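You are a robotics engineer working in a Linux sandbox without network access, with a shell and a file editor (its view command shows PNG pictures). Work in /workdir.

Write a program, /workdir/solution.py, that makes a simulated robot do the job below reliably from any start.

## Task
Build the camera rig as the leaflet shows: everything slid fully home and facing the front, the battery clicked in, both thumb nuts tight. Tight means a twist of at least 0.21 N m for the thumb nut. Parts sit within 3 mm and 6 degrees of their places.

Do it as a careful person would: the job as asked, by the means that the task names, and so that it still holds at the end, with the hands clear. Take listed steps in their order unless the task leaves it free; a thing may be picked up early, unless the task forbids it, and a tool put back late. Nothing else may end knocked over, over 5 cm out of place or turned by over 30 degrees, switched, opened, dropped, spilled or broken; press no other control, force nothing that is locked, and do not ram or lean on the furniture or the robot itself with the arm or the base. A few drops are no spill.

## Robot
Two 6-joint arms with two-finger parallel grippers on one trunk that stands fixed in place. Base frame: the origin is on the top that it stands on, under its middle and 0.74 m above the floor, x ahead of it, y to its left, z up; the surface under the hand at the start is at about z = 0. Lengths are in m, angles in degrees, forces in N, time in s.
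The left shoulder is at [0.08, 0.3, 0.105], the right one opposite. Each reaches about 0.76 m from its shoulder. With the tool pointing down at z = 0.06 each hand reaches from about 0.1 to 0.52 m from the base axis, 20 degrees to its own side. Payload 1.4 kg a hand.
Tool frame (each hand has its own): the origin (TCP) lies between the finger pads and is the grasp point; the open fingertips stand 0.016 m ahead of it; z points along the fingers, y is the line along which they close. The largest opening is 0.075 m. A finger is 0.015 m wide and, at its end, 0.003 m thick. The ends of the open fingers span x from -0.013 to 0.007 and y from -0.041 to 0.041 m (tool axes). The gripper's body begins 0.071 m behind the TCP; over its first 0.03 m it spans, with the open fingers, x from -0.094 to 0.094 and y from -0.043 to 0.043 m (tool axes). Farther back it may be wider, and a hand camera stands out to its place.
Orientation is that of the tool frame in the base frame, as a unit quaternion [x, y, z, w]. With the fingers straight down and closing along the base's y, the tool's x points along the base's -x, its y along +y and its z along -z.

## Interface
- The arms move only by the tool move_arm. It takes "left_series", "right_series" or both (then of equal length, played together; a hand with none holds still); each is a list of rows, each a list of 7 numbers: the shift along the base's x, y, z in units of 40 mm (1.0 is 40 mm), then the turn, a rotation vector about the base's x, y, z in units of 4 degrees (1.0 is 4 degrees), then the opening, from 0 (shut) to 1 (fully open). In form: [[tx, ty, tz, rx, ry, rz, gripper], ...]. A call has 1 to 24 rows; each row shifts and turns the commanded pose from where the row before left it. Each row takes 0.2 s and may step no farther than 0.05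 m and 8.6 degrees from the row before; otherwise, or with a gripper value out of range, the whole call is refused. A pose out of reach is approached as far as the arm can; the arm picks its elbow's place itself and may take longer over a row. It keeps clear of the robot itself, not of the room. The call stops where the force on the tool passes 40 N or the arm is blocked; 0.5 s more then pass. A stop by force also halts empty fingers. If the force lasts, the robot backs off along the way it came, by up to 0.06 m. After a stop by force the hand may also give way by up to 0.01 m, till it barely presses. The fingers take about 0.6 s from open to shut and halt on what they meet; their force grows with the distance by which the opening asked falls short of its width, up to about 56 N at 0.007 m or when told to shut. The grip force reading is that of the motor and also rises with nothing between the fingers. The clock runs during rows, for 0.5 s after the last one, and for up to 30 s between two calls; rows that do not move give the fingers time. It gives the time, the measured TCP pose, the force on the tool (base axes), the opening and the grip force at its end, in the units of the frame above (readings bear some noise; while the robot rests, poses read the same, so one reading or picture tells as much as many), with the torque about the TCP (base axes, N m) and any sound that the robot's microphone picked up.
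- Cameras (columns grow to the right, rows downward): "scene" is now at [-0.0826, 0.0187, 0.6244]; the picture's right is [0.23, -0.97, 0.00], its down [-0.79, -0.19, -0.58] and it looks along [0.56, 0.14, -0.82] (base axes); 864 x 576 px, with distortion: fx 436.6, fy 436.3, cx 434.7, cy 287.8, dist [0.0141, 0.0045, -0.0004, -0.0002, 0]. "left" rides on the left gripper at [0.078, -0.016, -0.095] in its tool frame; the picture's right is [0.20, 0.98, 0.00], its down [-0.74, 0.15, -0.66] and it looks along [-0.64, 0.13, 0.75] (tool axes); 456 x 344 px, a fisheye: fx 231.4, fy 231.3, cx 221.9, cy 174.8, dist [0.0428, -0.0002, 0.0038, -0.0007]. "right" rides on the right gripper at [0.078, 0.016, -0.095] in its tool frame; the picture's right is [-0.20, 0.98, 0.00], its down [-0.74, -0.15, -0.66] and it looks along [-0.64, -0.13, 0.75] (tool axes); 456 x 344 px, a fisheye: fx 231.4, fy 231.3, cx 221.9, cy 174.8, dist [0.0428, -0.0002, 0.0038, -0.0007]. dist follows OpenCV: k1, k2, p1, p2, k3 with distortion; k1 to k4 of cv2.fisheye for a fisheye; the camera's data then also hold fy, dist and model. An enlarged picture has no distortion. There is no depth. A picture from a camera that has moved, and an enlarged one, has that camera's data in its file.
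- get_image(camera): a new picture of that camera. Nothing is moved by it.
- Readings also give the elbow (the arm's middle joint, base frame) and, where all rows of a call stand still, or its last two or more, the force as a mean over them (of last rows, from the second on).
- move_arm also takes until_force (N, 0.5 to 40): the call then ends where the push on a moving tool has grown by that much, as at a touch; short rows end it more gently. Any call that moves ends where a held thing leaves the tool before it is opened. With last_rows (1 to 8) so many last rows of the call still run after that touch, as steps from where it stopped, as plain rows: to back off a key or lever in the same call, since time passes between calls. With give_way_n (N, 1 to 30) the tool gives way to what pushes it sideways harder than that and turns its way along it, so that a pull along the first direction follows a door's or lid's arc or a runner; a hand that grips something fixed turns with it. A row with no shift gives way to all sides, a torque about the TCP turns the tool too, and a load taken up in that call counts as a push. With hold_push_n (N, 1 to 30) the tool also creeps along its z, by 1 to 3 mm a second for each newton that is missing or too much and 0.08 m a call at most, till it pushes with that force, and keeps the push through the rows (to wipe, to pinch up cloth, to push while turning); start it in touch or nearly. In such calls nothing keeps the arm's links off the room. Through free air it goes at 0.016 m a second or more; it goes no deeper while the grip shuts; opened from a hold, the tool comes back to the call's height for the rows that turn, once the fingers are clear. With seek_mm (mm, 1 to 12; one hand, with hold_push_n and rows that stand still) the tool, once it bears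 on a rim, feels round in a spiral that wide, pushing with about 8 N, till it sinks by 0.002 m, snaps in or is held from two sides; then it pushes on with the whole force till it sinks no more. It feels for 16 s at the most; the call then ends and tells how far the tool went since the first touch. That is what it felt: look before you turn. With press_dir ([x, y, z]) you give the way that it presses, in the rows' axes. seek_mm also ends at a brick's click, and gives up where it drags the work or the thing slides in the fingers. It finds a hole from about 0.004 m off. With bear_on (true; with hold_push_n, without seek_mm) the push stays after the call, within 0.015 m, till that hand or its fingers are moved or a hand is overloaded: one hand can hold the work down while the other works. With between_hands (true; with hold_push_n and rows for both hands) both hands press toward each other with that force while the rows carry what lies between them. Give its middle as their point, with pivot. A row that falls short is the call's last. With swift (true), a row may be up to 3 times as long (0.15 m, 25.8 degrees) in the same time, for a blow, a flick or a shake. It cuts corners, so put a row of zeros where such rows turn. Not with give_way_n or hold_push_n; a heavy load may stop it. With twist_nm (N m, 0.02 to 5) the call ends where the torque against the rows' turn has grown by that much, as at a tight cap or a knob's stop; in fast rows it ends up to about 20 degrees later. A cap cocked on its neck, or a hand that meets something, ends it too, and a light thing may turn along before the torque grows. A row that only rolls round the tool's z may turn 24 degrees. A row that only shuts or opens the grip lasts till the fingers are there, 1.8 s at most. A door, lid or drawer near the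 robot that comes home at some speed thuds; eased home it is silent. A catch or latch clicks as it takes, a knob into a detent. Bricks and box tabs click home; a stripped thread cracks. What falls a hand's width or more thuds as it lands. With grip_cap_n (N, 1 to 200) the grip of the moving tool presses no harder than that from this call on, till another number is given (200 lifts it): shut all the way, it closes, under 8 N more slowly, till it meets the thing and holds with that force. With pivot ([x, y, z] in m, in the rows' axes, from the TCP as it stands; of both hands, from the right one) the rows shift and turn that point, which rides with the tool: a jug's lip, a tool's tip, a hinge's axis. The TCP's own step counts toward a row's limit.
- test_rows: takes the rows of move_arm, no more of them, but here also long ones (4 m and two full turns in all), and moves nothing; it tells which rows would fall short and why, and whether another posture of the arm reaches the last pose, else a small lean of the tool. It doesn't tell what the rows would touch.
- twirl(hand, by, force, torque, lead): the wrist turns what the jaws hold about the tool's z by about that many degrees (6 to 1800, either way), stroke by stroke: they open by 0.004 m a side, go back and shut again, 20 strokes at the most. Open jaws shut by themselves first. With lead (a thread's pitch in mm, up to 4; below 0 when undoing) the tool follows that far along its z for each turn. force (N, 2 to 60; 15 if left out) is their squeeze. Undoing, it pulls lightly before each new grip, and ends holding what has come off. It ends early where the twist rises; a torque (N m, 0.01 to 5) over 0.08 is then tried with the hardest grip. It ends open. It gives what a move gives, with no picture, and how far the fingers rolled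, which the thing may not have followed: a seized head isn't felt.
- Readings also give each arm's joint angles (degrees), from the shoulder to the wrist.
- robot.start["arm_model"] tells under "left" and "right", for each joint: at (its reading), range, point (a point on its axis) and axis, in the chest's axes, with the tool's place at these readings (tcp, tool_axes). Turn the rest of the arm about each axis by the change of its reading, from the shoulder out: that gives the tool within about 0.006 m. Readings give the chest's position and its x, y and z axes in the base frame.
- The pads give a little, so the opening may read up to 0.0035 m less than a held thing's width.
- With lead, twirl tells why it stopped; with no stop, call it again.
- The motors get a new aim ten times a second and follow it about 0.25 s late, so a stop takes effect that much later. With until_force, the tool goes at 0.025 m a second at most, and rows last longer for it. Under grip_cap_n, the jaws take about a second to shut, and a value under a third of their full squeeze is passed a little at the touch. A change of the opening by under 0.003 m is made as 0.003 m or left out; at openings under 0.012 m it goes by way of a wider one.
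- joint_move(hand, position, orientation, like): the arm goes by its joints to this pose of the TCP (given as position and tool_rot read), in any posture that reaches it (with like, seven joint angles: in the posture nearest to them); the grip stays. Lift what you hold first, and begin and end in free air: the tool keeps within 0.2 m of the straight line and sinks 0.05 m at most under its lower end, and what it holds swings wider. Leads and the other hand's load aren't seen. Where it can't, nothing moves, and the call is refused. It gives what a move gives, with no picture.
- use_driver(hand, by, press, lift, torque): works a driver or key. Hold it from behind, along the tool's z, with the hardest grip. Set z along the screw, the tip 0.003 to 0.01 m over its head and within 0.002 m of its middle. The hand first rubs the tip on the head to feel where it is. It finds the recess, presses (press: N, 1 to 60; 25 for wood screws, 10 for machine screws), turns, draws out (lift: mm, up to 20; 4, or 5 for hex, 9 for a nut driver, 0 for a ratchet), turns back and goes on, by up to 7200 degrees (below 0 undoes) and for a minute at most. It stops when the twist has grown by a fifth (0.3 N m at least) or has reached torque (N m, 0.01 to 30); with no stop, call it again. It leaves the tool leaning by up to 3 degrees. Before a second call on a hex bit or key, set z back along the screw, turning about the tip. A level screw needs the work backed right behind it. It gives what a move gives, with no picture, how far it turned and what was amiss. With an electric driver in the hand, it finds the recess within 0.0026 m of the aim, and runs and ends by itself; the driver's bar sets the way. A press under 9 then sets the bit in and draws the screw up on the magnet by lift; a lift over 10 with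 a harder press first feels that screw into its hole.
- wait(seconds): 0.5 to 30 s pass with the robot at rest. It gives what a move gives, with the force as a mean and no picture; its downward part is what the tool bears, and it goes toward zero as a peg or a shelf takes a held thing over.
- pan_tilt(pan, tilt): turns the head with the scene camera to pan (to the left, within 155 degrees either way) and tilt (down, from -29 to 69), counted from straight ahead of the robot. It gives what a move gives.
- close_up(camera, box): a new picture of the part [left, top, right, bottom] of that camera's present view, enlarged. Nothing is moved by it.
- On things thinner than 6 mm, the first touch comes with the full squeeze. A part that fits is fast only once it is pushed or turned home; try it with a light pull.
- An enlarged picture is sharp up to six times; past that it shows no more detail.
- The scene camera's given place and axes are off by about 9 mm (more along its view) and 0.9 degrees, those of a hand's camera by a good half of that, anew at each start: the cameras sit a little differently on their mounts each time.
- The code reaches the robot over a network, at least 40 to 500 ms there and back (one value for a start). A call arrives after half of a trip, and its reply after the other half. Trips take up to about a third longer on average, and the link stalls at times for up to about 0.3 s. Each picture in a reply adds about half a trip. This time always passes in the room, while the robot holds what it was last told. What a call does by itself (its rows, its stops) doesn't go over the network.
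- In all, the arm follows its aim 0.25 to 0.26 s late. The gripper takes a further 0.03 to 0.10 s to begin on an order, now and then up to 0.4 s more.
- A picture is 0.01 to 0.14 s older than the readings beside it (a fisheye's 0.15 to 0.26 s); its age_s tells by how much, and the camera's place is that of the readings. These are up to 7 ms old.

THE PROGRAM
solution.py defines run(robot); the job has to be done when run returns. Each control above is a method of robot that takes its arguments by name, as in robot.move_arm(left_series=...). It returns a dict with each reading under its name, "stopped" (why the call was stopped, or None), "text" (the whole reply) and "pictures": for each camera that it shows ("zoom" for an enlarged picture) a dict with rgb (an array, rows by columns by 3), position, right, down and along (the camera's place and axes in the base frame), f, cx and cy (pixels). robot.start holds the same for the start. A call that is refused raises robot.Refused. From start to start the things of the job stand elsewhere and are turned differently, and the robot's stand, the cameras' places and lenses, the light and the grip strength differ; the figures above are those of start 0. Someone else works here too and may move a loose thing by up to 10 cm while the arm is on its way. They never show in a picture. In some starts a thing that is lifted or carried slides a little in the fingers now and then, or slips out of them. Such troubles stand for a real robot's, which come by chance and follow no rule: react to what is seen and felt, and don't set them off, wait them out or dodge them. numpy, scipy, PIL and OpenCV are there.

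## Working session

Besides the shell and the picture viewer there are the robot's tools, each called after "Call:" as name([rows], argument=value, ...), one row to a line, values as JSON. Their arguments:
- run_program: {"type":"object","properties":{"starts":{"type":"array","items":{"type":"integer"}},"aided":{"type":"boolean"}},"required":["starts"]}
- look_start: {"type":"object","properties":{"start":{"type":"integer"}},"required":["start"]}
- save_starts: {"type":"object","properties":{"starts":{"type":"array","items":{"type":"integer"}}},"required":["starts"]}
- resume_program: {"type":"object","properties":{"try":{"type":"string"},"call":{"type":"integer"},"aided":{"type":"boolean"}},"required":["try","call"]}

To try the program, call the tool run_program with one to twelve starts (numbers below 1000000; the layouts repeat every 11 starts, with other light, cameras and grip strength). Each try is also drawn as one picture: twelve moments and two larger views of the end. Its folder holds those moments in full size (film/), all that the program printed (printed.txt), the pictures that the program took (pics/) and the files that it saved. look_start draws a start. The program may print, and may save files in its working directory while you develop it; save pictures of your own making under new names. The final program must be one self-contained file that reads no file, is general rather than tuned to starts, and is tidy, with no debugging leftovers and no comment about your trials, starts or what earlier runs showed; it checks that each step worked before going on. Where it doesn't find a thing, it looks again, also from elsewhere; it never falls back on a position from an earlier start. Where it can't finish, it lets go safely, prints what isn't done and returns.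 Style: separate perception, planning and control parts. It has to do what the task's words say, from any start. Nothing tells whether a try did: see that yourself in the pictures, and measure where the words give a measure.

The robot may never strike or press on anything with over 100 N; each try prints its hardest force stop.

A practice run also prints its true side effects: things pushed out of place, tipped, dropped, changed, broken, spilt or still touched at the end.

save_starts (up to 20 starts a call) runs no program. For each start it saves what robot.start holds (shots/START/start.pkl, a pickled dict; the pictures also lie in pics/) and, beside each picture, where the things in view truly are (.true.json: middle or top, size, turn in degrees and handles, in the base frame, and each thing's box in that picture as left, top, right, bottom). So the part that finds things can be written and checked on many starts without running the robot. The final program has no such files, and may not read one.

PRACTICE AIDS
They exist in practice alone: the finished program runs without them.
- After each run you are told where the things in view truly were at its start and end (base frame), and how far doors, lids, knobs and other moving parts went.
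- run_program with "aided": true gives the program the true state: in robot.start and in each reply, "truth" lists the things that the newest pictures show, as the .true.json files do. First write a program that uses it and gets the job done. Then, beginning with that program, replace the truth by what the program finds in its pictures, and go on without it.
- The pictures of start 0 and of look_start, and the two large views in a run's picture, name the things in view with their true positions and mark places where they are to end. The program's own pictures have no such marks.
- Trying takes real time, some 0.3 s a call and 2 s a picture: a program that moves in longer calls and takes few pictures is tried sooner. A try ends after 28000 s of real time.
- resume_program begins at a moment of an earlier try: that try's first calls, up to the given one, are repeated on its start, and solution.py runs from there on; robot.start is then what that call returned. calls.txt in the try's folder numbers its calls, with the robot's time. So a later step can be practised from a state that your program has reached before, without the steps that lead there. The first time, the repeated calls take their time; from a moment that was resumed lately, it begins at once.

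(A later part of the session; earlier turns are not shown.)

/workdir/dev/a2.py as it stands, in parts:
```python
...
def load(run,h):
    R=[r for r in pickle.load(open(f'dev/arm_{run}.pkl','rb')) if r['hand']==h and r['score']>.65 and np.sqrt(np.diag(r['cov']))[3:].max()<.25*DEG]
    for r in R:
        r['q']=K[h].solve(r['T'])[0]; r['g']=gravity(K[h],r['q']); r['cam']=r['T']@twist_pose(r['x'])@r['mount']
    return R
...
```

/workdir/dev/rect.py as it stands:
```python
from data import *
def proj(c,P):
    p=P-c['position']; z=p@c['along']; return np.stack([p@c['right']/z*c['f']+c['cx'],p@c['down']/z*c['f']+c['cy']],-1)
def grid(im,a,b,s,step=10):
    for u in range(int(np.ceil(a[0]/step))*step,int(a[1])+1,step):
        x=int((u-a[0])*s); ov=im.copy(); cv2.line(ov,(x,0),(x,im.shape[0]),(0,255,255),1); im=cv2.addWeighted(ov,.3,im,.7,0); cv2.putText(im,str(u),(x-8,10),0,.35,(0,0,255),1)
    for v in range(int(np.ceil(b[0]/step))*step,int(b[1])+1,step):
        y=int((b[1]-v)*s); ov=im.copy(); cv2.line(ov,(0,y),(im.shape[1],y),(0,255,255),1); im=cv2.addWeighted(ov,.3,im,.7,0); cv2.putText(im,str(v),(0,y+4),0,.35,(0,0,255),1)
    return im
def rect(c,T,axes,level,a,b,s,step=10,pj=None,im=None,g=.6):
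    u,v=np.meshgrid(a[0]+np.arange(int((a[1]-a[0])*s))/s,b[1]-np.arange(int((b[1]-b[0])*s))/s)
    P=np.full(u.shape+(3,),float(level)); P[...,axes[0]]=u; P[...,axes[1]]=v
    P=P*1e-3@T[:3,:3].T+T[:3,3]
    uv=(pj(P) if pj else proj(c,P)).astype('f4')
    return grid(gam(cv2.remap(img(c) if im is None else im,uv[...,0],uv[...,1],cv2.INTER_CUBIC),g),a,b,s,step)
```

```bash
cd /workdir; cat src/b_solids.py src/c_models.py
```

```text
# =====================================================================================
# Solids: the shapes that the parts are modelled from
# =====================================================================================

class Block:
    """The convex hull of some corners (mm), with a colour and rounded edges."""

    def __init__(self, corners, colour, bevel=0.4, drawn=True):
        self.corners = np.asarray(corners, float) * MM
        self.colour, self.bevel, self.drawn = colour, bevel * MM, drawn
        planes = ConvexHull(self.corners).equations
        self.planes = planes[np.unique(planes.round(5) + 0.0, axis=0, return_index=True)[1]]

    def distance(self, points):
        return (points @ self.planes[:, :3].T + self.planes[:, 3]).max(-1)

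    def edges(self, step):
        """Points on the edges with their tangents and the normals of both faces."""
        on = np.abs(self.corners @ self.planes[:, :3].T + self.planes[:, 3]) < 1e-6
        for a, b in itertools.combinations(range(len(self.planes)), 2):
            ends = self.corners[on[:, a] & on[:, b]]
            if len(ends) < 2 or self.planes[a, :3] @ self.planes[b, :3] > 0.95:
                continue
            tangent = unit(np.cross(self.planes[a, :3], self.planes[b, :3]))
            first, last = ends[np.argmin(ends @ tangent)], ends[np.argmax(ends @ tangent)]
            count = max(1, int(np.linalg.norm(last - first) / step + 0.01))
            points = first + ((np.arange(count) + 0.5) / count)[:, None] * (last - first)
            yield points, tangent, self.planes[a, :3], self.planes[b, :3]

    def faces(self, step):
        spans = [np.arange(a, b + step, step) for a, b in zip(self.corners.min(0), self.corners.max(0))]
        grid = np.stack(np.meshgrid(*spans), -1).reshape(-1, 3)
        for plane in self.planes:
            height = grid @ plane[:3] + plane[3]
            points = (grid - height[:, None] * plane[:3])[np.abs(height) < 0.55 * step]
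            yield points[self.distance(points) < 1e-6]


class Drum:
    """A cylinder or tube (mm) between two points on its axis."""

    def __init__(self, start, end, radius, colour, bore=0.0, bevel=0.4, drawn=True):
        self.start, self.end = np.asarray(start, float) * MM, np.asarray(end, float) * MM
        self.radius, self.bore, self.bevel = radius * MM, bore * MM, bevel * MM
        self.colour, self.drawn = colour, drawn
        self.axis, self.length = unit(self.end - self.start), np.linalg.norm(self.end - self.start)
        self.u = unit(np.cross(self.axis, X if abs(self.axis[0]) < 0.9 else Y))
        self.v = np.cross(self.axis, self.u)
        ring = self.ring(12)[0] * self.radius * 1.03
        self.corners = np.vstack([self.start + ring, self.end + ring])

    def ring(self, count):
        angle = (np.arange(count)[:, None] + 0.5) * 2 * math.pi / count
        return np.cos(angle) * self.u + np.sin(angle) * self.v, np.cos(angle) * self.v - np.sin(angle) * self.u

    def distance(self, points):
        along = (points - self.start) @ self.axis
        radial = np.linalg.norm(points - self.start - along[..., None] * self.axis, axis=-1)
        beyond, aside = np.maximum(-along, along - self.length), radial - self.radius
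        return np.where((beyond > 0) & (aside > 0), np.hypot(beyond, aside), np.maximum(beyond, aside))

    def edges(self, step):
        for radius, outward in ((self.radius, 1), (self.bore, -1)):
            if radius > 0:
                normals, tangents = self.ring(max(10, int(2 * math.pi * radius / step)))
                yield self.start + radius * normals, tangents, outward * normals, -self.axis
                yield self.end + radius * normals, tangents, outward * normals, self.axis

    def faces(self, step):
        for along in np.arange(step, self.length, step):
            yield self.start + along * self.axis + self.radius * self.ring(int(7 * self.radius / step) + 3)[0]
        for radius, end in itertools.product(np.arange(self.bore, self.radius, step), (self.start, self.end)):
            yield end + radius * self.ring(int(7 * radius / step) + 1)[0]

    def flanks(self, eye, step):
        """Points on the two straight outlines that the drum shows to an eye, and their normals."""
        toward = eye - self.start
        toward = toward - (toward @ self.axis) * self.axis
        share = self.radius / np.linalg.norm(toward)
        if share >= 1:
            return np.zeros((0, 3)), np.zeros((0, 3))
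        toward = unit(toward)
        sides = share * toward + np.outer([-1, 1], math.sqrt(1 - share ** 2) * np.cross(self.axis, toward))
        count = max(1, int(self.length / step + 0.01))
        line = self.start + ((np.arange(count) + 0.5) / count * self.length)[:, None] * self.axis
        normals = np.repeat(sides, count, 0)
        return np.tile(line, (2, 1)) + self.radius * normals, normals

    def cast(self, eye, rays):
        """Distances to the first hits of rays from one eye, and the normals there."""
        o = eye - self.start
        oa, ra = o @ self.axis, rays @ self.axis
        op, rp = o - oa * self.axis, rays - ra[:, None] * self.axis
        a, b = (rp * rp).sum(1) + 1e-12, rp @ op
        ra = np.where(np.abs(ra) < 1e-9, 1e-9, ra)
        ends = np.stack([-oa / ra, (self.length - oa) / ra])

        def crossing(radius):
            square = b * b - a * (op @ op - radius ** 2)
            root = np.sqrt(np.maximum(square, 0))
            return np.where(square > 0, (-b - root) / a, np.inf), (-b + root) / a

        enter, leave = crossing(self.radius)
        on_end = ends.min(0) > enter
        t, leave = np.maximum(enter, ends.min(0)), np.minimum(leave, ends.max(0))
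        sign = np.ones(len(rays))
        if self.bore > 0:
            hole_in, hole_out = crossing(self.bore)
            inside = (t > hole_in) & (t < hole_out)
            t, on_end, sign = np.where(inside, hole_out, t), on_end & ~inside, np.where(inside, -1, 1)
        hit = (t < leave) & (t > 0)
        radial = sign[:, None] * unit(op + np.where(hit, t, 0)[:, None] * rp)
        return np.where(hit, t, np.inf), np.where(on_end[:, None], -np.sign(ra)[:, None] * self.axis, radial)


def box(x, y, z, colour, bevel=0.4, drawn=True):
    """A block from its spans in mm; a single number stands for plus and minus that much."""
    spans = [(-s, s) if np.isscalar(s) else s for s in (x, y, z)]
    return Block(list(itertools.product(*spans)), colour, bevel, drawn)


def slab(outline, z, colour, bevel=0.4, drawn=True):
    """An upright prism on a convex outline."""
    return Block([(x, y, h) for x, y in outline for h in z], colour, bevel, drawn)


class Model:
    """A rigid thing made of solids."""

    STEP = 1.5 * MM

    def __init__(self, solids):
        self.blocks = [s for s in solids if isinstance(s, Block)]
        self.drums = [s for s in solids if isinstance(s, Drum)]
        self.solids = self.blocks + self.drums
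        self.colours = np.array([s.colour for s in self.solids], float)
        self.corners = np.vstack([s.corners for s in self.solids])
        self.low, self.high = self.corners.min(0), self.corners.max(0)
        self.centre = (self.low + self.high) / 2
        self.radius = np.linalg.norm(self.corners - self.centre, axis=1).max()
        self.planes = np.zeros((max([len(b.planes) for b in self.blocks] + [1]), len(self.blocks), 4), np.float32)
        for i, block in enumerate(self.blocks):
            self.planes[:, i] = np.resize(block.planes, (len(self.planes), 4))
        self._creases, self._skins = None, {}

    def distance(self, points):
        """A lower bound of the distance of points from the model; negative inside."""
        found = [drum.distance(points) for drum in self.drums]
        if self.blocks:
            heights = self.planes[..., :3] @ points.T.astype(np.float32) + self.planes[..., 3:]
            found.append(heights.max(0).min(0))
        return np.maximum(np.min(found, axis=0), self.box_distance(points))

    def box_distance(self, points):
        outside = np.abs(points - self.centre) - (self.high - self.low) / 2
        return np.linalg.norm(np.maximum(outside, 0), axis=-1) + np.minimum(outside.max(-1), 0)

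    def skin(self, step):
        """Points all over the surface, about a step apart, in compact groups of 16."""
        if step not in self._skins:
            points = np.vstack([block.corners for block in self.blocks]
                               + [edge[0] for solid in self.solids for edge in solid.edges(step)]
                               + [face for solid in self.solids for face in solid.faces(step)])
            points = points[self.distance(points) > -0.1 * MM]
            todo, groups = [points[np.unique(np.floor(points / (0.8 * step)), axis=0, return_index=True)[1]]], []
            while todo:
                group = todo.pop()
                if len(group) <= 16:
                    groups.append(np.resize(group, (16, 3)))
                else:
                    order = np.argsort(group[:, np.ptp(group, axis=0).argmax()])
                    todo += np.split(group[order], [16 * ((len(group) + 15) // 32)])
            self._skins[step] = np.array(groups)
        return self._skins[step]

    def creases(self):
        if self._creases is None:
            rows = [np.zeros((0, 13))]
            for solid in self.solids:
                for points, *vectors in solid.edges(self.STEP) if solid.drawn else ():
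                    rows.append(np.hstack([points] + [np.broadcast_to(v, points.shape) for v in vectors]
                                          + [np.full((len(points), 1), solid.bevel)]))
            self._creases = np.vstack(rows)
        return self._creases

    def outline(self, eye):
        """Points where an eye may see an edge: on the sharp shape, on the rounded one, and their tangents."""
        rows = self.creases()
        points, tangents, one, two, bevel = rows[:, :3], rows[:, 3:6], rows[:, 6:9], rows[:, 9:12], rows[:, 12:]
        sight = eye - points
        sees_one, sees_two = (sight * one).sum(1) > 0, (sight * two).sum(1) > 0
        middle = unit(one + two)
        grazing = unit(np.cross(tangents, sight))
        grazing *= np.sign((grazing * middle).sum(1))[:, None]
        core = points - bevel * middle / np.maximum((middle * one).sum(1), 0.5)[:, None]
        rounded = core + bevel * np.where((sees_one & sees_two)[:, None], middle, grazing)
        keep = sees_one | sees_two
        found = [(points[keep], rounded[keep], tangents[keep])]
        for drum in self.drums:
            if drum.drawn:
                flank = drum.flanks(eye, self.STEP)[0]
                found.append((flank, flank, np.broadcast_to(drum.axis, flank.shape)))
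        return [np.vstack(column) for column in zip(*found)]

    def cast(self, eye, rays):
        """First hits of rays from one eye: distances, normals and the solids' numbers."""
        t, normals, which = np.full(len(rays), np.inf), np.zeros((len(rays), 3)), np.zeros(len(rays), int)
        toward = self.centre - eye
        near = np.flatnonzero(toward @ toward - np.maximum(rays @ toward, 0) ** 2 < self.radius ** 2)
        if not len(near):
            return t, normals, which
        rays, every = rays[near], np.arange(len(near))
        if self.blocks:
            slope = self.planes[..., :3] @ rays.T.astype(np.float32)
            slope[np.abs(slope) < 1e-9] = 1e-9
            cross = -(self.planes[..., :3] @ eye + self.planes[..., 3]).astype(np.float32)[..., None] / slope
            entering = np.where(slope < 0, cross, -np.inf)
            enter, leave = entering.max(0), np.where(slope > 0, cross, np.inf).min(0)
            enter[(enter >= leave) | (enter <= 0)] = np.inf
            block = enter.argmin(0)
            t[near], which[near] = enter[block, every], block
            normals[near] = self.planes[entering[:, block, every].argmax(0), block, :3]
        for i, drum in enumerate(self.drums):
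            toward = (drum.start + drum.end) / 2 - eye
            close = toward @ toward - (rays @ toward) ** 2 < drum.radius ** 2 + drum.length ** 2 / 4
            if close.any():
                hit, normal = drum.cast(eye, rays[close])
                first = hit < t[near[close]] + 1e-5
                index = near[close][first & np.isfinite(hit)]
                first &= np.isfinite(hit)
                t[index], normals[index], which[index] = hit[first], normal[first], len(self.blocks) + i
        return t, normals, which


# =====================================================================================
# The things of the job. Lengths in mm; x is to the right, -y the front, z = 0 the foot
# =====================================================================================

TABLE_COLOUR = (205, 200, 200)
DARK, SLATE, GREY, WHITE = (62, 62, 64), (100, 100, 104), (175, 172, 175), (215, 215, 220)
RED, GREEN, BLUE, ORANGE = (215, 70, 62), (75, 190, 110), (105, 150, 210), (235, 160, 65)
WOOD, BRASS, PINE, STEEL = (190, 115, 65), (185, 145, 45), (205, 155, 95), (120, 117, 115)
SIDES = (-1, 1)


def span(side, a, b):
    return sorted((side * a, side * b))


def shoe(x, z, half, gap, slot, front, stop, back, height, lip):
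    """A red slide-in shoe that is open to the front."""
    solids = [box((x - half, x + half), (stop, back), (z, z + height), RED)]
    for side in SIDES:
        rail = ((half, front), (half, stop), (gap, stop), (gap, front + 3.5), (gap + 3.5, front))
        solids += [slab([(x + side * a, b) for a, b in rail], (z + lip, z + height), RED),
                   box(sorted((x + side * slot, x + side * half)), (front, stop), (z, z + lip), RED)]
    return solids


def shoe_foot(y):
    """The foot and locking wheel under the light and the microphone."""
    outline = [(i * a, y + j * b) for a, b in ((10, 8.5), (8, 10.5)) for i in SIDES for j in SIDES]
    return [slab(outline, (0, 3.3), GREY, 0.3), Drum((0, y, 3.3), (0, y, 9), 5.5, DARK, drawn=False),
            Drum((0, y, 9), (0, y, 14), 11, DARK, drawn=False)]


def make_models():
    """Each thing's shape; the undrawn solids hide and collide but give no edges."""
    stand = [box(90, 65, (0, 11.5), DARK, 1.5), box(125, (-15.5, 32.1), (31, 40), GREY, 0.7),
             box(28.2, (-63.3, -15.5), (31, 40), GREY, 0.7), Drum((0, 5, 11), (0, 5, 31), 16, DARK, drawn=False),
             *shoe(0, 40, 27.6, 15.7, 20.5, -16.5, 27.2, 32.1, 8.2, 4.5),
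             *[Drum((side * 105, 5, 40), (side * 105, 5, 164), 4, GREY, bevel=0.7) for side in SIDES]]
    bar = [box(125, (-5, 27), (0, 12), GREY, 0.5)]
    for side in SIDES:
        bar += [box(span(side, 29.5, 60.5), (-27, -5), (0, 12), GREY, 0.5),
                Drum((side * 105, 11, -0.02), (side * 105, 11, 12.02), 4.7, STEEL, bevel=0),
                *shoe(side * 45, 12, 15.5, 6.7, 11.5, 0, 22.3, 26.2, 6.2, 4)]
    camera = [box(50, (-4, 36), (10, 42), DARK, 1), box((-50, 10.5), (-4, 36), (42, 69.5), WHITE, 1),
              box((45.1, 50), (-4, 36), (42, 69.5), WHITE, 0.5), box((10.5, 45.1), (-4, 7.6), (42, 69.5), WHITE, 0.5),
              box((10.5, 45.1), (24.3, 36), (42, 69.5), WHITE, 0.5), box(35.5, (36, 36.6), (16, 59.7), DARK, 0),
              Drum((0, -39, 39.5), (0, -22, 39.5), 20, SLATE, bevel=1),
              Drum((0, -22, 39.5), (0, -4, 39.5), 22.1, DARK, bevel=1),
              Drum((-16.3, 22.4, 69.5), (-16.3, 22.4, 71), 9, DARK), Drum((-36.2, 9.7, 69.5), (-36.2, 9.7, 71.3), 4.5, RED),
              box(19.2, (-6, 38), (0, 4.2), DARK, 0.5), box(14, (-4, 36), (4.2, 10), DARK, drawn=False)]
    hood = [*[box(span(side, 24.7, 28), 15, (0, 50), DARK) for side in SIDES],
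            box(24.7, 15, (0, 3.3), DARK), box(24.7, 15, (46.7, 50), DARK),
            Drum((0, -1.2, 25), (0, 14.5, 25), 23.5, DARK, bore=20.2)]
    light = [box(29, (-4.8, 13.5), (16, 59.6), DARK, 1.5), box(23, (-5.1, -4.8), (21, 57), (225, 215, 180), 0),
             box(29, (-13.5, -4.8), (16, 20.3), DARK), *shoe_foot(1.7)]
    for side in SIDES:
        light += [box(span(side, 25.4, 29), (-13.5, -4.8), (20.3, 59), DARK),
                  box(span(side, 21, 25.4), (-13.5, -9.6), (20.3, 59), DARK)]
    microphone = [Drum((0, -42, 34), (0, -1.7, 34), 9.1, GREY, bevel=1), Drum((0, -1.7, 34), (0, 14.5, 34), 13.5, RED, bevel=1),
                  Drum((0, 14.5, 34), (0, 42, 34), 10.2, SLATE, bevel=1), box(5, (1, 11), (14, 22), RED, drawn=False),
                  *shoe_foot(5.8)]
    holder = [box(36, 20, (0, 4.2), PINE, 0.7)]
    for side in SIDES:
        holder += [box(36, span(side, 2.6, 12), (4.2, 22), PINE, 0.7), box(span(side, 26, 36), 2.6, (4.2, 22), PINE, 0.7)]
    plates = []
    for side in SIDES:
        outline = ((-35, 300), (35, 300), (35, 205.3), (30, 200.3), (-30, 200.3), (-35, 205.3))
        plates += [slab([(60 + x, side * y) for x, y in outline], (-1, 0.1), STEEL, 0),
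                   Drum((60, side * 300, 0), (60, side * 300, 160), 46, STEEL, drawn=False),
                   *[Drum((x, side * y, -1), (x, side * y, 0.11), 2.8, TABLE_COLOUR, bevel=0)
                     for x in (40, 80) for y in (210, 250)]]
    board = [(x, y + 0.81 * back, z - 0.59 * back) for x in (-210, 210) for y, z in ((-96.5, 140), (96.5, 405)) for back in (0, 4)]
    easel = [Block(board, WHITE, 0), box(220, (-110, 110), (122, 138), PINE, 1),
             *[box(span(side, 200, 215), (-100, 110), (0, 122), PINE, 1) for side in SIDES],
             Block([(x, y, z) for x in (-210, 210) for y, z in ((-92, 138), (100, 400), (110, 138))], GREY, drawn=False)]
    shapes = dict(
        stand=stand, bar=bar, camera=camera, hood=hood, light=light, microphone=microphone, holder=holder,
        plates=plates, easel=easel,
        windshield=[Drum((0, -18, 15.5), (0, 26, 15.5), 15.7, BLUE, bore=9.5, bevel=1.5),
                    Drum((0, -26, 15.5), (0, -18, 15.5), 12, BLUE, bevel=4, drawn=False)],
        filter=[box(25, 2.1, (0, 44), ORANGE), box(13, 2.1, (44, 58), ORANGE, 0.7)],
        battery=[box(17, 8, (0, 28.6), DARK, 0.7), box(17, 8, (28.6, 43), GREEN, 1.2)],
        grip=[Drum((0, 0, 0), (0, 0, 95), 14.5, WOOD, bore=4.8, bevel=1.4)],
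        nut=[Drum((0, 0, 6), (0, 0, 15), 14.2, BRASS, bore=4, bevel=1.2), Drum((0, 0, 0), (0, 0, 6), 8.5, BRASS, bore=4)])
    return {name: Model(solids) for name, solids in shapes.items()}


def make_finger(side):
    """A finger in the tool's axes; its tip touches the plane y = 0."""
    def section(z, back, thick):
        front, inner = 7 + 1.5 * (16 - z) / 66, -0.2 + 2.6 * (16 - z) / 66
        return [(x, side * y, z) for x in (front, back) for y in (inner, thick)]

    tip, bend, kink = section(16, -3.5, 3.1), section(2, -18.1, 5.4), section(-11, -28.2, 7.5)
    middle, root, plate = section(-35, -46.9, 17.3), section(-50, -62, 23.4), section(-70, -96, 24)
    return Model([Block(tip + bend + kink, STEEL, 0), Block(kink + middle, STEEL, 0),
                  Block(middle + root, STEEL, drawn=False), Block(section(-50, -96, 24) + plate, STEEL, drawn=False)])


def make_palm(hand):
    """The gripper's body and its camera, in the tool's axes."""
    y = -17 if hand == "left" else 17
    return Model([box((-96, 7), 43, (-91, -62), STEEL, drawn=False), box((-96, -70), 16, (-116, -88), STEEL, drawn=False),
                  Drum((-44, 0, -88), (-44, 0, -196), 30, STEEL, drawn=False),
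                  Drum((-20, y / 2, -120), (80, y, -108), 7, STEEL, drawn=False),
                  Drum((85, y - 15, -106), (85, y + 15, -106), 17, STEEL, drawn=False)])


MODELS = make_models()
FINGERS = [make_finger(side) for side in SIDES]
PALMS = {hand: make_palm(hand) for hand in HANDS}
POLE = Model([Drum((0, 0, 0), (0, 0, 45), 52, STEEL, drawn=False), Drum((0, 0, 0), (0, 0, 560), 28, STEEL, drawn=False)])
```

```bash
cd /workdir; cat src/d_vision.py src/g_paths.py
```

```text
# =====================================================================================
# Perception: fitting models to the edges in pictures
# =====================================================================================

class View:
    """A picture with its lens and with the camera's place as the robot gives it."""

    def __init__(self, picture, camera):
        self.camera, self.rgb = camera, np.asarray(picture["rgb"])
        axes = np.array([picture["right"], picture["down"], picture["along"]], float).T
        self.given = pose(picture["position"], Rotation.from_matrix(axes).as_matrix())
        self.f = float(picture["f"])
        self.scale = np.array([self.f, picture.get("fy", self.f)], float)
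        self.centre = np.array([picture["cx"], picture["cy"]], float)
        self.lens, self.dist = picture.get("model"), picture.get("dist")
        self.size = np.array(self.rgb.shape[1::-1])
        self._levels = []

    def project(self, points):
        """Pixels of points given in the camera's own axes."""
        z = points[..., 2:]
        if self.lens == "fisheye":
            radius = np.linalg.norm(points[..., :2], axis=-1, keepdims=True) + 1e-12
            angle = np.minimum(np.arctan2(radius, z), 1.5)
            flat = points[..., :2] / radius * angle * np.polyval([*self.dist[::-1], 1], angle ** 2)
        else:
            flat = points[..., :2] / np.maximum(z, 1e-3)
            if self.lens is not None:
                k1, k2, p1, p2, k3 = self.dist
                square = (flat ** 2).sum(-1, keepdims=True)
                skew = 2 * flat * (flat @ [p2, p1])[..., None] + square * [p2, p1]
                flat = flat * np.polyval([k3, k2, k1, 1], square) + skew
        return flat * self.scale + self.centre

    def shows(self, pixels, border=2.0):
        inside = ((pixels > border) & (pixels < self.size - 1 - border)).all(-1)
        if self.lens == "fisheye":
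            inside &= np.linalg.norm(pixels - self.centre, axis=-1) < 1.08 * self.f - border
        return inside

    def level(self, n):
        """The picture's log colours, halved n times."""
        if not self._levels:
            self._levels.append(np.log(cv2.GaussianBlur(self.rgb.astype(np.float32), (0, 0), 0.7) + DARK_FLOOR))
        while len(self._levels) <= n:
            self._levels.append(cv2.pyrDown(self._levels[-1]))
        return self._levels[n]

    def sample(self, pixels, n=0):
        """Log colours at pixels (..., 2) of the full picture."""
        at = (pixels / 2 ** n).astype(np.float32).reshape(len(pixels), -1, 2)
        found = cv2.remap(self.level(n), at, None, cv2.INTER_LINEAR, borderMode=cv2.BORDER_REPLICATE)
        return found.reshape(pixels.shape[:-1] + (3,))


DARK_FLOOR = 12.0


def trace(models, poses, eye, rays):
    """What rays from an eye hit first: distances, normals, log colours and the models' numbers."""
    t = np.where(rays[:, 2] < -1e-3, -(eye[2] + 0.3 * MM) / np.minimum(rays[:, 2], -1e-3), np.inf)
    normals, which = np.tile(Z, (len(rays), 1)), np.full(len(rays), -1)
    colours = np.where(t[:, None] < 1.2, np.array(TABLE_COLOUR, float), np.nan)
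    for i, (model, T) in enumerate(zip(models, poses)):
        hit, normal, solid = model.cast((eye - T[:3, 3]) @ T[:3, :3], rays @ T[:3, :3])
        first = hit < t
        t[first], which[first] = hit[first], i
        normals[first], colours[first] = normal[first] @ T[:3, :3].T, model.colours[solid[first]]
    return t, normals, np.log(colours + DARK_FLOOR), which


class Edges:
    """The edge points of some models that one view should show."""

    def __init__(self, view, camera, models, poses, wanted, spacing, limit=260):
        eye, to_camera = camera[:3, 3], inv(camera)
        found = [(np.zeros((0, 3)),) * 3 + (np.zeros(0, int), np.zeros(0))]
        for i in wanted:
            T = poses[i]
            sharp, points, tangents = models[i].outline(apply(inv(T), eye))
            sharp, points, tangents = apply(T, sharp), apply(T, points), tangents @ T[:3, :3].T
            local = apply(to_camera, points)
            pixels = view.project(local)
            length = np.linalg.norm(view.project(local + Model.STEP * tangents @ camera[:3, :3]) - pixels, axis=1)
            length *= view.shows(pixels, 4) & (local[:, 2] > 0.02)
            gap = max(spacing, length.sum() / (2 * limit))
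            keep = np.flatnonzero(np.diff(np.floor(np.cumsum(np.minimum(length / gap, 1))), prepend=0) > 0)
            found.append((sharp[keep], points[keep], tangents[keep], np.full(len(keep), i),
                          Model.STEP * np.maximum(1, gap / length[keep])))
        sharp, points, tangents, body, span = [np.concatenate(column) for column in zip(*found)]
        distance = np.linalg.norm(sharp - eye, axis=1)
        rays = unit(sharp - eye)
        across = unit(np.cross(rays, tangents))
        offset = across * (0.25 * MM / distance[:, None])
        t, normals, colours, which = [a.reshape((2, len(rays)) + a.shape[1:]) for a in
                                      trace(models, poses, eye, unit(np.vstack([rays + offset, rays - offset])))]
        slack = 0.5 * MM + 0.6 * MM / np.maximum(np.abs((normals * rays).sum(-1)), 0.06)
        step = colours[0] - colours[1]
        bend = (normals[0] * normals[1]).sum(1) < 0.9
        jump = np.minimum(t.max(0), 9) - np.minimum(t.min(0), 9) > 2 * MM + slack.max(0)
        paint = np.nan_to_num(np.abs(step).max(1), nan=1) > 0.2
        keep = ((t > distance - slack).all(0) & ((which == body) & (t < distance + slack)).any(0)
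                & (bend | jump | paint))
        self.view, self.points, self.body, self.span = view, points[keep], body[keep], span[keep]
        self.step, self.distance, across = np.nan_to_num(step[keep]), distance[keep], across[keep]
        self.plain = (~paint & ~bend)[keep]
        local = apply(to_camera, self.points)
        self.pixels = view.project(local)
        slopes = np.stack([view.project(local + 1e-5 * axis) - self.pixels for axis in camera[:3, :3]], 2) / 1e-5
        along = unit((slopes @ tangents[keep, :, None])[..., 0])
        self.normals = along[:, ::-1] * [1, -1]
        self.normals *= np.sign((self.normals * (slopes @ across[..., None])[..., 0]).sum(1))[:, None]
        self.gradient = (self.normals[:, None] @ slopes)[:, 0]

    def peaks(self, level, reach, count=5):
        """The picture's edges across each point: their offsets in pixels and how well they suit it (0 to 1)."""
        size = 2 ** level
        offsets = np.arange(-reach - 2, reach + 3) * size
        along = self.normals[:, ::-1] * [1, -1]
        pixels = (self.pixels[:, None, None] + offsets[:, None, None] * self.normals[:, None, None]
                  + (np.arange(-2, 3) * 1.3 * size)[:, None] * along[:, None, None])
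        colours = self.view.sample(pixels, level)
        slope = colours[:, 2:] - colours[:, :-2]
        mean = slope.mean(2)
        light = mean.mean(2)
        expected_light = self.step.mean(1, keepdims=True)
        expected_hue = self.step - expected_light
        wrong_way = (np.abs(expected_light) > 0.7) & (light * expected_light < 0)
        grey = np.abs(light) * np.where(wrong_way, 0.15, 1.0)
        hue = np.maximum(((mean - light[..., None]) * unit(expected_hue)[:, None]).sum(2), 0)
        coloured = np.linalg.norm(expected_hue, axis=1, keepdims=True) > 0.3
        strength = np.where(coloured, 0.8 * hue + 0.03 * grey, grey)
        skew = np.abs((colours[:, 1:-1, 3:] - colours[:, 1:-1, :2]).mean((2, 3))) * 0.5
        before, here, after = strength[:, :-2], strength[:, 1:-1], strength[:, 2:]
        weight = here ** 2 / (here ** 2 + 0.03 ** 2 + (1.5 * skew[:, 1:-1]) ** 2)
        weight *= 0.6 + 0.4 * here / (here + 0.15)
        weight *= (here > before) & (here >= after) & self.view.shows(pixels[:, 2:-2, 2], size)
        between = np.clip(0.5 * (before - after) / np.minimum(before - 2 * here + after, -1e-9), -0.5, 0.5)
        best = np.argsort(-weight, axis=1)[:, :count]
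        return (np.take_along_axis(offsets[2:-2] + between * size, best, 1),
                np.take_along_axis(weight, best, 1))


class Fit:
    """Finds the unknowns that make models lie on the edges of pictures.

    place(x) gives the cameras' poses and the bodies' poses; x has a normal prior.
    Only the wanted bodies are fitted, the others just hide them.
    """

    def __init__(self, views, models, wanted, place, covariance, start=None):
        self.views, self.models, self.wanted, self.place = views, models, list(wanted), place
        self.prior = np.linalg.inv(covariance)
        self.x = np.zeros(len(covariance)) if start is None else np.array(start, float)
        self.covariance = covariance
        self.random = np.random.default_rng(0)
        self.support, self.length, self.score = {}, {}, 0.0

    def motions(self):
        """Poses of cameras and bodies, and their twists per unknown."""
        cameras, poses = self.place(self.x)
        frames = np.array([*cameras, *poses])
        twists = np.zeros((len(frames), 6, len(self.x)))
        back = np.linalg.inv(frames)
        for k in range(len(self.x)):
            moved = self.place(self.x + 1e-6 * np.eye(len(self.x))[k])
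            change = (np.array([*moved[0], *moved[1]]) - frames) @ back / 1e-6
            twists[:, :, k] = change[:, [0, 1, 2, 2, 0, 1], [3, 3, 3, 1, 2, 0]]
        return cameras, poses, twists[:len(cameras)], twists[len(cameras):]

    def measure(self, spread, spacing):
        """Edge candidates for all model points, searched as far as the covariance `spread` lets them stray."""
        cameras, poses, camera_twists, body_twists = self.motions()
        rows = []
        for view, camera, camera_twist in zip(self.views, cameras, camera_twists):
            edges = Edges(view, camera, self.models, poses, self.wanted, spacing)
            if not len(edges.points):
                continue
            lever = np.hstack([edges.gradient, np.cross(edges.points, edges.gradient)])
            slopes = (lever[:, None] @ (body_twists[edges.body] - camera_twist))[:, 0]
            stray = 2.5 * np.percentile(np.sqrt(((slopes @ spread) * slopes).sum(1)), 85) + 3
            level = int(np.clip(np.ceil(np.log2(stray / 22)), 0, 3))
            offsets, weights = edges.peaks(level, int(min(stray / 2 ** level, 30)) + 1, 6)
            per_metre = np.linalg.norm(edges.gradient, axis=1)
            noise = np.hypot(0.8 * 2 ** level, 0.25 * MM * per_metre)
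            worth = np.minimum(edges.span / (6 * MM), 1) * np.where(edges.plain, 0.4, 1.0)
            rows.append((slopes / noise[:, None], offsets / noise[:, None], weights, worth, edges.body, edges.span))
        return [np.concatenate(column) for column in zip(*rows)] if rows else None

    def search(self, slopes, offsets, weights, worth, spread):
        """The best step within the spread, by sifting random steps."""
        pick = self.random.permutation(len(slopes))[:350]
        share = worth[pick] * worth.sum() / worth[pick].sum()
        slopes, half = slopes[pick].astype(np.float32), 80
        grid = np.arange(-half, half + 1) / 2
        row = (np.arange(len(pick)) * len(grid) + half)[None]
        root = np.linalg.cholesky(spread + 1e-14 * np.eye(len(spread)))
        steps = self.random.normal(size=(2500, len(spread))) @ root.T * 1.1
        for width, stride in ((2.2, 0.45), (1.8, 0.3), (1.5, 0.2), (1.3, 0.12), (1.1, 0.07), (1.0, 0.04)):
            table = (weights[pick, :, None] * np.exp(-0.5 * ((grid - offsets[pick, :, None]) / width) ** 2)).max(1)
            table = (np.log(0.25 + table) * share[:, None]).astype(np.float32).ravel()
            index = np.clip(np.rint(2 * steps.astype(np.float32) @ slopes.T), -half, half).astype(np.int32)
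            total = self.x + steps
            value = table[index + row].sum(1) - 0.5 * ((total @ self.prior) * total).sum(1)
            best = steps[np.argsort(-value)[:40]]
            fresh = self.random.normal(size=(800, len(spread))) @ root.T * stride * self.random.uniform(0.2, 1, (800, 1))
            mates = best[self.random.integers(0, 40, (2, 800))]
            fresh += (mates[0] - mates[1]) * self.random.uniform(0, 0.8, (800, 1))
            steps = np.vstack([best, np.tile(best, (20, 1)) + fresh])
        return best[0]

    def settle(self, step, slopes, offsets, weights, worth, body, span):
        for width in (2.0, 1.6, 1.3, 1.1, 1.0, 1.0, 1.0):
            near = weights * np.exp(-0.5 * ((offsets - (slopes @ step)[:, None]) / width) ** 2)
            trust = near / (near.sum(1, keepdims=True) + 0.25) * worth[:, None]
            information = slopes.T @ (slopes * trust.sum(1)[:, None]) + self.prior
            step = np.linalg.solve(information, slopes.T @ (trust * offsets).sum(1) - self.prior @ self.x)
        self.x, self.covariance = self.x + step, np.linalg.inv(information)
        match = near.max(1)
        for i in self.wanted:
            mine = body == i
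            self.length[i] = span[mine].sum()
            self.support[i] = (match * worth)[mine].sum() / (worth[mine].sum() + 1e-9)
        self.score = (np.log(0.25 + match) * worth).sum() / worth.sum() - math.log(0.25)

    def run(self, spread=None, searches=2, spacing=5.0):
        spread = self.covariance if spread is None else spread
        for round_ in range(searches + 2):
            found = self.measure(spread, spacing)
            if found is None:
                self.support, self.length = {i: 0.0 for i in self.wanted}, {i: 0.0 for i in self.wanted}
                break
            step = self.search(*found[:4], spread) if round_ < searches else np.zeros(len(self.x))
            self.settle(step, *found)
            narrowed = spread / 9 + self.covariance
            spread = narrowed if round_ + 1 < searches else 2 * self.covariance
        return self


# =====================================================================================
# Planning: free space and paths
# =====================================================================================

LEVERS = np.array([0.5, 0.5, 0.42, 0.27, 0.2, 0.14])
FAR = 0.05


def stride(a, b):
    """About how far the hand travels between two postures."""
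    return np.linalg.norm((b - a) * LEVERS, axis=-1)


def between(a, b, step):
    return a + np.linspace(0, 1, int(stride(a, b) / step) + 2)[:, None] * (b - a)


class Space:
    """Tells how far an arm, with a given opening and load, stays from everything else."""

    def __init__(self, arm, obstacles, wall, opening, load=None):
        self.arm, self.wall = arm, wall
        self.obstacles = [(model, inv(T)) for model, T in obstacles]
        parts = [(finger.skin(7 * MM) + side * opening / 2 * Y, 0.0) for side, finger in zip(SIDES, FINGERS)]
        parts.append((PALMS[arm.hand].skin(14 * MM), 4 * MM))
        if load is not None:
            parts.append((apply(load[1], load[0].skin(7 * MM)), 0.0))
        self.points = np.vstack([points for points, _ in parts])
        self.pads = np.concatenate([np.full(len(points), pad) for points, pad in parts])
        self.centres = (self.points.min(1) + self.points.max(1)) / 2
        self.radii = np.linalg.norm(self.points - self.centres[:, None], axis=2).max(1) + self.pads
        counts = (0, 6, 2, 6, 2, 2)
        self.bead_limb = np.repeat(np.arange(6), counts)
        self.bead_share = np.concatenate([(np.arange(n) + 1) / n for n in counts if n])[:, None]
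        self.bead_radii = Kinematics.LIMB_RADII[self.bead_limb] + 5 * MM

    def clearance(self, q, far=FAR, tools=None):
        """The smallest gap in each posture (n, 6), or `far` where it is wider."""
        tools = self.arm.true_tool(q) if tools is None else tools
        turns, origins = tools[:, :3, :3].transpose(0, 2, 1), tools[:, None, :3, 3]
        limbs = self.arm.kinematics.limbs(q)
        beads = limbs[:, self.bead_limb, 0] * (1 - self.bead_share) + limbs[:, self.bead_limb, 1] * self.bead_share
        centres = self.centres @ turns + origins
        gaps = np.full(len(q), far)

        def narrow(distance, with_arm=True):
            if with_arm:
                np.minimum(gaps, (distance(beads, far + 0.06) - self.bead_radii).min(1), out=gaps)
            rough = distance(centres, far + self.radii) - self.radii
            postures, groups = np.nonzero(rough < gaps[:, None])
            if len(postures):
                points = self.points[groups] @ turns[postures] + origins[postures]
                np.minimum.at(gaps, postures, distance(points, far).min(1) - self.pads[groups])

        def distance_from(model, back):
            def distance(points, within):
                local = apply(back, points)
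                found = model.box_distance(local)
                near = found < within
                if near.any():
                    found[near] = model.distance(local[near])
                return found
            return distance

        narrow(lambda points, _: points[..., 2])
        if self.wall is not None:
            narrow(lambda points, _: points @ self.wall[:3] + self.wall[3])
        everything = np.concatenate([beads, centres], 1).reshape(-1, 3)
        low, high = everything.min(0), everything.max(0)
        for model, back in self.obstacles:
            middle = apply(inv(back), model.centre)
            if np.linalg.norm(middle - np.clip(middle, low, high)) < model.radius + far + 0.06:
                narrow(distance_from(model, back))
        for limb in (0, 1):
            start, along = limbs[:, None, limb, 0], limbs[:, None, limb, 1] - limbs[:, None, limb, 0]
            share = np.clip(((centres - start) * along).sum(2) / (along * along).sum(2), 0, 1)[..., None]
            own = np.linalg.norm(centres - start - share * along, axis=2) - Kinematics.LIMB_RADII[limb]
            np.minimum(gaps, (own - 0.7 * self.radii).min(1), out=gaps)
        return gaps


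class Router:
    """Finds a way through free space between two postures."""

    def __init__(self, space, start, goal, wanted=0.025):
        self.space, self.kinematics, self.wanted = space, space.arm.kinematics, wanted
        self.ends = np.array([start, goal])
        self.end_gaps = space.clearance(self.ends)
        self.random = np.random.default_rng(1)

    def needed(self, q):
        """The gap asked for, which shrinks toward the two ends to what they have."""
        eased = np.minimum(self.end_gaps, 0.7 * self.end_gaps) - MM + 0.1 * stride(q[:, None], self.ends)
        return np.minimum(self.wanted, eased.min(1))

    def free(self, a, b):
        for step in (0.08, 0.012):
            q = between(a, b, step)
            if (self.space.clearance(q, self.wanted + MM) < self.needed(q)).any():
                return False
        return True

    def stops(self, count, scatter):
        """Free postures: above and behind both ends, and all round the straight way."""
        tools = self.kinematics.tool(self.ends)[self.random.integers(0, 2, count)]
        up, back = self.random.uniform(0, 0.15, (2, count, 1))
        tools[:, :3, 3] += up * Z - back * tools[:, :3, 2]
        raised = self.kinematics.solve(tools)[0]
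        along = self.ends[0] + self.random.uniform(-0.1, 1.1, (count, 1)) * (self.ends[1] - self.ends[0])
        along += scatter * self.random.uniform(0, 1, (count, 1)) * (self.random.normal(size=(count, 6)) - [0, 0.8, 0, 0, 0, 0])
        q = np.clip(np.vstack([raised, along]), self.kinematics.low + 3 * DEG, self.kinematics.high - 3 * DEG)
        q = q[self.space.clearance(q, self.wanted + MM) > self.needed(q)]
        return q[np.argsort(stride(q[:, None], self.ends).sum(1) * self.random.uniform(1, 1.3, len(q)))]

    def find(self):
        if self.free(*self.ends):
            return list(self.ends)
        trees = [[self.ends[0]]], [[self.ends[1]]]
        for scatter in (0.4, 0.7, 1.0, 1.4):
            for stop in self.stops(25, scatter):
                joined = []
                for tree in trees:
                    nearest = sorted(tree[1:], key=lambda way: stride(way[-1], stop))[:2]
                    way = next((way for way in tree[:1] + nearest if self.free(way[-1], stop)), None)
                    if way:
                        tree.append(way + [stop])
                        joined.append(way)
                if len(joined) == 2:
                    return self.shorten(joined[0] + [stop] + joined[1][::-1])
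        return None

    def shorten(self, way):
        for i in range(len(way) - 2, 0, -1):
            if self.free(way[i - 1], way[i + 1]):
                del way[i]
        return way
```

```bash
cd /workdir; cat dev/env.py; cat dev/mini2.py; cat dev/a2.py; cat dev/data.py
```

```text
import os,glob
os.environ['OPENBLAS_NUM_THREADS']='1'
for f in sorted(glob.glob('src/*.py')): exec(compile(open(f).read(),f,'exec'))
from rect import *
import time,sys
np.set_printoptions(precision=2,suppress=True,linewidth=170)
def mkview(p,cam):
    return View(dict(p,rgb=cv2.imdecode(p['jpg'],1)),cam)
def overlay(view,cam,models,poses,wanted,crop=True,size=380,g=.6):
    im=gam(view.rgb[:,:,::-1],g).copy(); e=Edges(view,cam,models,poses,wanted,3,2000)
    if not len(e.pixels): return np.zeros((size,size,3),'u1')
    lo,hi=e.pixels.min(0),e.pixels.max(0); c=(lo+hi)/2; w=(hi-lo).max()*1.15+10
    if not crop: c=view.size/2; w=view.size.max()
    s=size/w; M=np.array([[s,0,size/2-c[0]*s],[0,s,size/2-c[1]*s]])
    if s<.8: im=cv2.GaussianBlur(im,(0,0),.4/s)
    im=cv2.warpAffine(im,M,(size,size),flags=cv2.INTER_CUBIC)
    for p in e.pixels*s+M[:,2]:
        x,y=int(round(p[0])),int(round(p[1]))
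        if 0<=x<size and 0<=y<size: im[y,x]=(255,0,255)
    return im
def kind(n): return {'leaflet':'easel'}.get(n.split()[-1],n.split()[-1])
def truepose(t):
    n=kind(t['name']); T=flat_pose(*t['centre'][:2],t['yaw']*DEG,.005 if n=='filter' else 0)
    return n,T
def toolof(r,h): return pose(r[h+'_position'],Rotation.from_quat(r[h+'_tool_rot']).as_matrix())
import pickle,time,json
np.set_printoptions(precision=2,suppress=True,linewidth=170)
class MArm:
    def __init__(s,h,start): s.hand=h; s.kinematics=Kinematics(h,start['arm_model'][h])
    def true_tool(s,q): return s.kinematics.tool(q)
class Mini:
    def __init__(s,robot,things):
        s.robot=robot; s.r=robot.start; s.A={h:MArm(h,s.r) for h in HANDS}; s.K={h:a.kinematics for h,a in s.A.items()}
        s.cmd={h:s.K[h].solve(s.tool(h))[0] for h in HANDS}; s.grip={h:1.0 for h in HANDS}; s.log=[]; s.moves=[]
        s.things=things; s.obs=[(POLE,np.eye(4))]
        for t in things:
            n={'leaflet':'easel'}.get(t['name'].split()[-1],t['name'].split()[-1]); T=flat_pose(*t['centre'][:2],t['yaw']*DEG)
            s.obs.append((MODELS[n],T))
            if n=='easel': s.wall=np.r_[-T[:3,1],T[:3,1]@T[:3,3]+.2]
    def tool(s,h): return pose(s.r[h+'_position'],Rotation.from_quat(s.r[h+'_tool_rot']).as_matrix())
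    def q(s,h): return s.K[h].from_reading(s.r[h+'_joint angles'])
    def space(s,h):
        o='left' if h=='right' else 'right'; q=s.q(o); T=s.tool(o)
        other=[(Model([Drum(a/MM,b/MM,r/MM,WHITE) for (a,b),r in zip(s.K[o].limbs(q),Kinematics.LIMB_RADII)]),np.eye(4)),(PALMS[o],T)]+[(f,T@shift(y=sd*.037)) for sd,f in zip(SIDES,FINGERS)]
        return Space(s.A[h],s.obs+other,s.wall,.075*s.grip[h])
    def play(s,h,qs,**kw):
        Ts=s.K[h].tool(np.vstack([s.cmd[h],qs]))
        rows=[np.r_[(b[:3,3]-a[:3,3])/.04,rotvec(b[:3,:3]@a[:3,:3].T)/DEG/4,s.grip[h]].tolist() for a,b in zip(Ts,Ts[1:])]
        for i in range(0,len(rows),24):
            s.r=s.robot.move_arm(**{h+'_series':rows[i:i+24]},**kw)
            if s.r['stopped']:
                print('STOP',s.r['stopped']); s.cmd[h]=s.K[h].solve(s.tool(h))[0]; return False
        s.cmd[h]=qs[-1].copy()
        s.moves.append(dict(hand=h,cmd=np.array(qs),q=s.K[h].solve(s.tool(h))[0],qr=s.q(h),F=s.r[h+'_contact_force'],M=s.r[h+'_ft_torque'],t=s.r['clock']))
        return True
    def line(s,h,way,step=.02):
        return s.play(h,np.vstack([between(a,b,step)[1:] for a,b in zip(way,way[1:])]))
    def go(s,h,q1):
        way=Router(s.space(h),s.cmd[h],q1).find()
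        if way is None: print('no way',h,q1/DEG); return False
        return s.line(h,way)
    def park(s,h):
        for sw in (125,110,95,140):
            q=np.array([-s.K[h].sign*sw,-25,100,75,0,0])*DEG
            if s.space(h).clearance(q[None])[0]>.03: return s.go(h,q)
    def note(s,r,tag):
        s.log.append(dict(tag=tag,truth=r.get('truth'),cmd=dict(s.cmd),read={k:v for k,v in s.r.items() if k not in('pictures','truth','text','arm_model')},pic={k:({a:b for a,b in v.items()}) for k,v in r['pictures'].items()}))
        for v in s.log[-1]['pic'].values(): v['jpg']=cv2.imencode('.png',v.pop('rgb'))[1]
    def save(s): pickle.dump(s.log,open('log.pkl','wb')); pickle.dump(s.moves,open('moves.pkl','wb'))
exec(open('dev/env.py').read())
from scipy.optimize import least_squares
S=pickle.load(open('shots/1/start.pkl','rb')); K={h:Kinematics(h,S['arm_model'][h]) for h in HANDS}
def gravity(k,q):
    p,a,T=k.chain(q); hand=apply(T,[-.04,0,-.1])
    M=[(1.47,(p[1]+p[2])/2,1),(.98,(p[2]+p[3])/2,2),(.47,(p[3]+p[4])/2,3),(.4,p[4],4),(.7,hand,5)]
    return np.array([sum(m*9.81*np.cross(c-p[j],-Z)@a[j] for m,c,last in M if j<=last) for j in range(6)])
def load(run,h):
    R=[r for r in pickle.load(open(f'dev/arm_{run}.pkl','rb')) if r['hand']==h and r['score']>.65 and np.sqrt(np.diag(r['cov']))[3:].max()<.25*DEG]
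    for r in R:
        r['q']=K[h].solve(r['T'])[0]; r['g']=gravity(K[h],r['q']); r['cam']=r['T']@twist_pose(r['x'])@r['mount']
    return R
def fit(R,h,feats,base=False,show=True):
    k=K[h]; F=np.array([feats(r) for r in R]); n=F.shape[2]; Q=np.array([r['q'] for r in R])
    def res(x):
        dq=(F*x[12:].reshape(6,n)).sum(2); T=k.tool(Q+dq); out=[]
        B=pose(k.base)@twist_pose(x[6:12]*base)@pose(-k.base)
        for t,r in zip(T,R):
            out.append(pose_twist(inv(B@t)@r['cam']@inv(r['mount']@twist_pose(x[:6]))))
        return np.array(out)
    pr=np.r_[[.004]*3,[.007]*3,[.004]*3,[.01]*3,[.03]*6*n]
    s=least_squares(lambda x:np.r_[(res(x)/([.001]*3+[.004]*3)).ravel(),x/pr],np.zeros(12+6*n),loss='soft_l1',x_scale=pr)
    e=res(s.x); print(h,len(R),'rms',1.25*np.abs(e[:,:3]).mean(0)*1e3,1.25*np.abs(e[:,3:]).mean(0)/DEG,'mount',s.x[:3]*1e3,s.x[3:6]/DEG,*(('base',s.x[6:9]*1e3,s.x[9:12]/DEG) if base else ()))
    if show: print(s.x[12:].reshape(6,n).T/DEG)
    return s.x,e
if __name__=='__main__':
  for run in ('008_start12','008_start14','008_start15','008_start17'):
    R=load(run,'left'); print(run)
    fit(R,'left',lambda r:np.ones((6,1)))
    fit(R,'left',lambda r:np.c_[np.ones(6),r['g']])
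    fit(R,'left',lambda r:np.c_[np.ones(6),r['g']],True)
    fit(R,'left',lambda r:np.c_[np.ones(6),r['g'],np.tanh(r['g']/.1),r['q']-[-.5,0,1.8,.8,0,0]])
import pickle,glob,cv2,numpy as np
def logs(pat):
    for f in sorted(glob.glob(f'runs/{pat}/log.pkl')):
        L=pickle.load(open(f,'rb'))
        for e in L:
            e['run']=f.split('/')[1]
            yield e
def img(p): return cv2.imdecode(p["jpg"],1)[:,:,::-1].copy()
def gam(im,g=.6): return (255*(im/255.)**g).astype('u1')
def sheet(ims,n,path):
    ims=list(ims)
    while len(ims)%n: ims.append(ims[0]*0)
    cv2.imwrite(path,np.vstack([np.hstack(ims[i:i+n]) for i in range(0,len(ims),n)]))
```

```bash
cd /workdir; cat dev/exp6.py; ls start0/pics pics runs; python3 - <<'E'
import json
L=json.load(open('dev/layouts.json'))
print(type(L), L.keys() if isinstance(L,dict) else len(L))
l=L['0'] if isinstance(L,dict) else L[0]
for t in l: print(t)
E
```

```text
def run(robot):
    things=LAYOUTS['1']; m=Mini(robot,things); h='left'; K=m.K[h]; m.note(robot.start,'start')
    T0=pose((.42,.115,.11),rot(Z*-.3)@rot(Y*(math.pi-.5))); q=K.solve(T0)[0]; m.go(h,q); rng=np.random.default_rng(1)
    def snap(tag): m.note(robot.close_up(camera=h,box=[110,20,330,240]),tag)
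    snap('arrive')
    for ax in range(3):
        for d in (1,2,3,4,5,6,5,4,3,2,1,0,-1,-2,-3,-4,-3,-2,-1,0):
            T=T0.copy(); T[ax,3]+=d*MM; m.play(h,np.array([K.solve(T)[0]]*2)); snap(('step',ax,d))
    B=np.array([.25,.5,.55,.55,.4,.38])*DEG; s=np.array([1,-1,1,1,1,1.])
    for k in range(14):
        T=T0.copy(); T[:3,3]+=rng.normal(size=3)*1.5*MM; t=K.solve(T)[0]
        m.play(h,np.array([t+a*B*s for a in [3,-2.8,2.6,-2.4,2.2,-2,1.9,-1.8,1.7,-1.6,1.5,-1.4,1.3,-1.2,1.1,-1,.8,-.6,0,0]])); snap(('dither',))
    for k in range(14):
        T=T0.copy(); T[:3,3]+=rng.normal(size=3)*1.5*MM; t=K.solve(T)[0]
        m.play(h,np.array([t+a*B*s for a in [1.5,3,3,3,2,1,.5,0,-.5,-.8,-1,-1]])); m.cmd[h]=t-B*s; snap(('oneway',t))
    m.save()
pics:

runs:
002_start0
003_start0
004_start1
004_start10
004_start11
004_start12
004_start2
004_start3
004_start4
004_start5
004_start6
004_start7
004_start8
004_start9
005_start1
006_start12
006_start13
006_start14
006_start16
006_start19
006_start20
006_start21
007_start12
008_start12
008_start14
008_start15
008_start17
008_start19
009_start12
010_start12
010_start23

start0/pics:
000_left.json
000_left.png
000_right.json
000_right.png
000_scene.json
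000_scene.png
<class 'dict'> dict_keys(['0', '1', '2', '3', '4', '5', '6', '7', '8', '9', '10'])
{'name': 'rig stand', 'centre': [0.434, 0.018, 0.082], 'yaw': -137.0, 'tilt': 0}
{'name': 'compact camera', 'centre': [0.584, 0.206, 0.035], 'yaw': 171.0, 'tilt': 0}
{'name': 'lens hood', 'centre': [0.675, 0.124, 0.025], 'yaw': -105.0, 'tilt': 0}
{'name': 'wooden grip', 'centre': [0.452, 0.317, 0.048], 'yaw': -145.0, 'tilt': 0}
{'name': 'wooden grip', 'centre': [0.341, -0.185, 0.048], 'yaw': -126.0, 'tilt': 0}
{'name': 'top bar', 'centre': [0.207, 0.221, 0.009], 'yaw': -118.0, 'tilt': 0}
{'name': 'camera light', 'centre': [0.25, -0.198, 0.03], 'yaw': 55.0, 'tilt': 0}
{'name': 'colour filter', 'centre': [0.278, 0.066, 0.034], 'yaw': -164.0, 'tilt': 0}
{'name': 'shotgun microphone', 'centre': [0.19, -0.059, 0.024], 'yaw': 45.0, 'tilt': 0}
{'name': 'foam windshield', 'centre': [0.115, 0.043, 0.015], 'yaw': 119.0, 'tilt': 0}
{'name': 'camera battery', 'centre': [0.435, 0.208, 0.022], 'yaw': -126.0, 'tilt': 0}
{'name': 'thumb nut', 'centre': [0.359, 0.131, 0.008], 'yaw': -115.0, 'tilt': 0}
{'name': 'thumb nut', 'centre': [0.284, -0.093, 0.008], 'yaw': 44.0, 'tilt': 0}
{'name': 'filter holder', 'centre': [0.278, 0.066, 0.011], 'yaw': -164.0, 'tilt': 0}
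{'name': 'rig leaflet', 'centre': [0.575, -0.151, 0.273], 'yaw': -135.0, 'tilt': 0}
```

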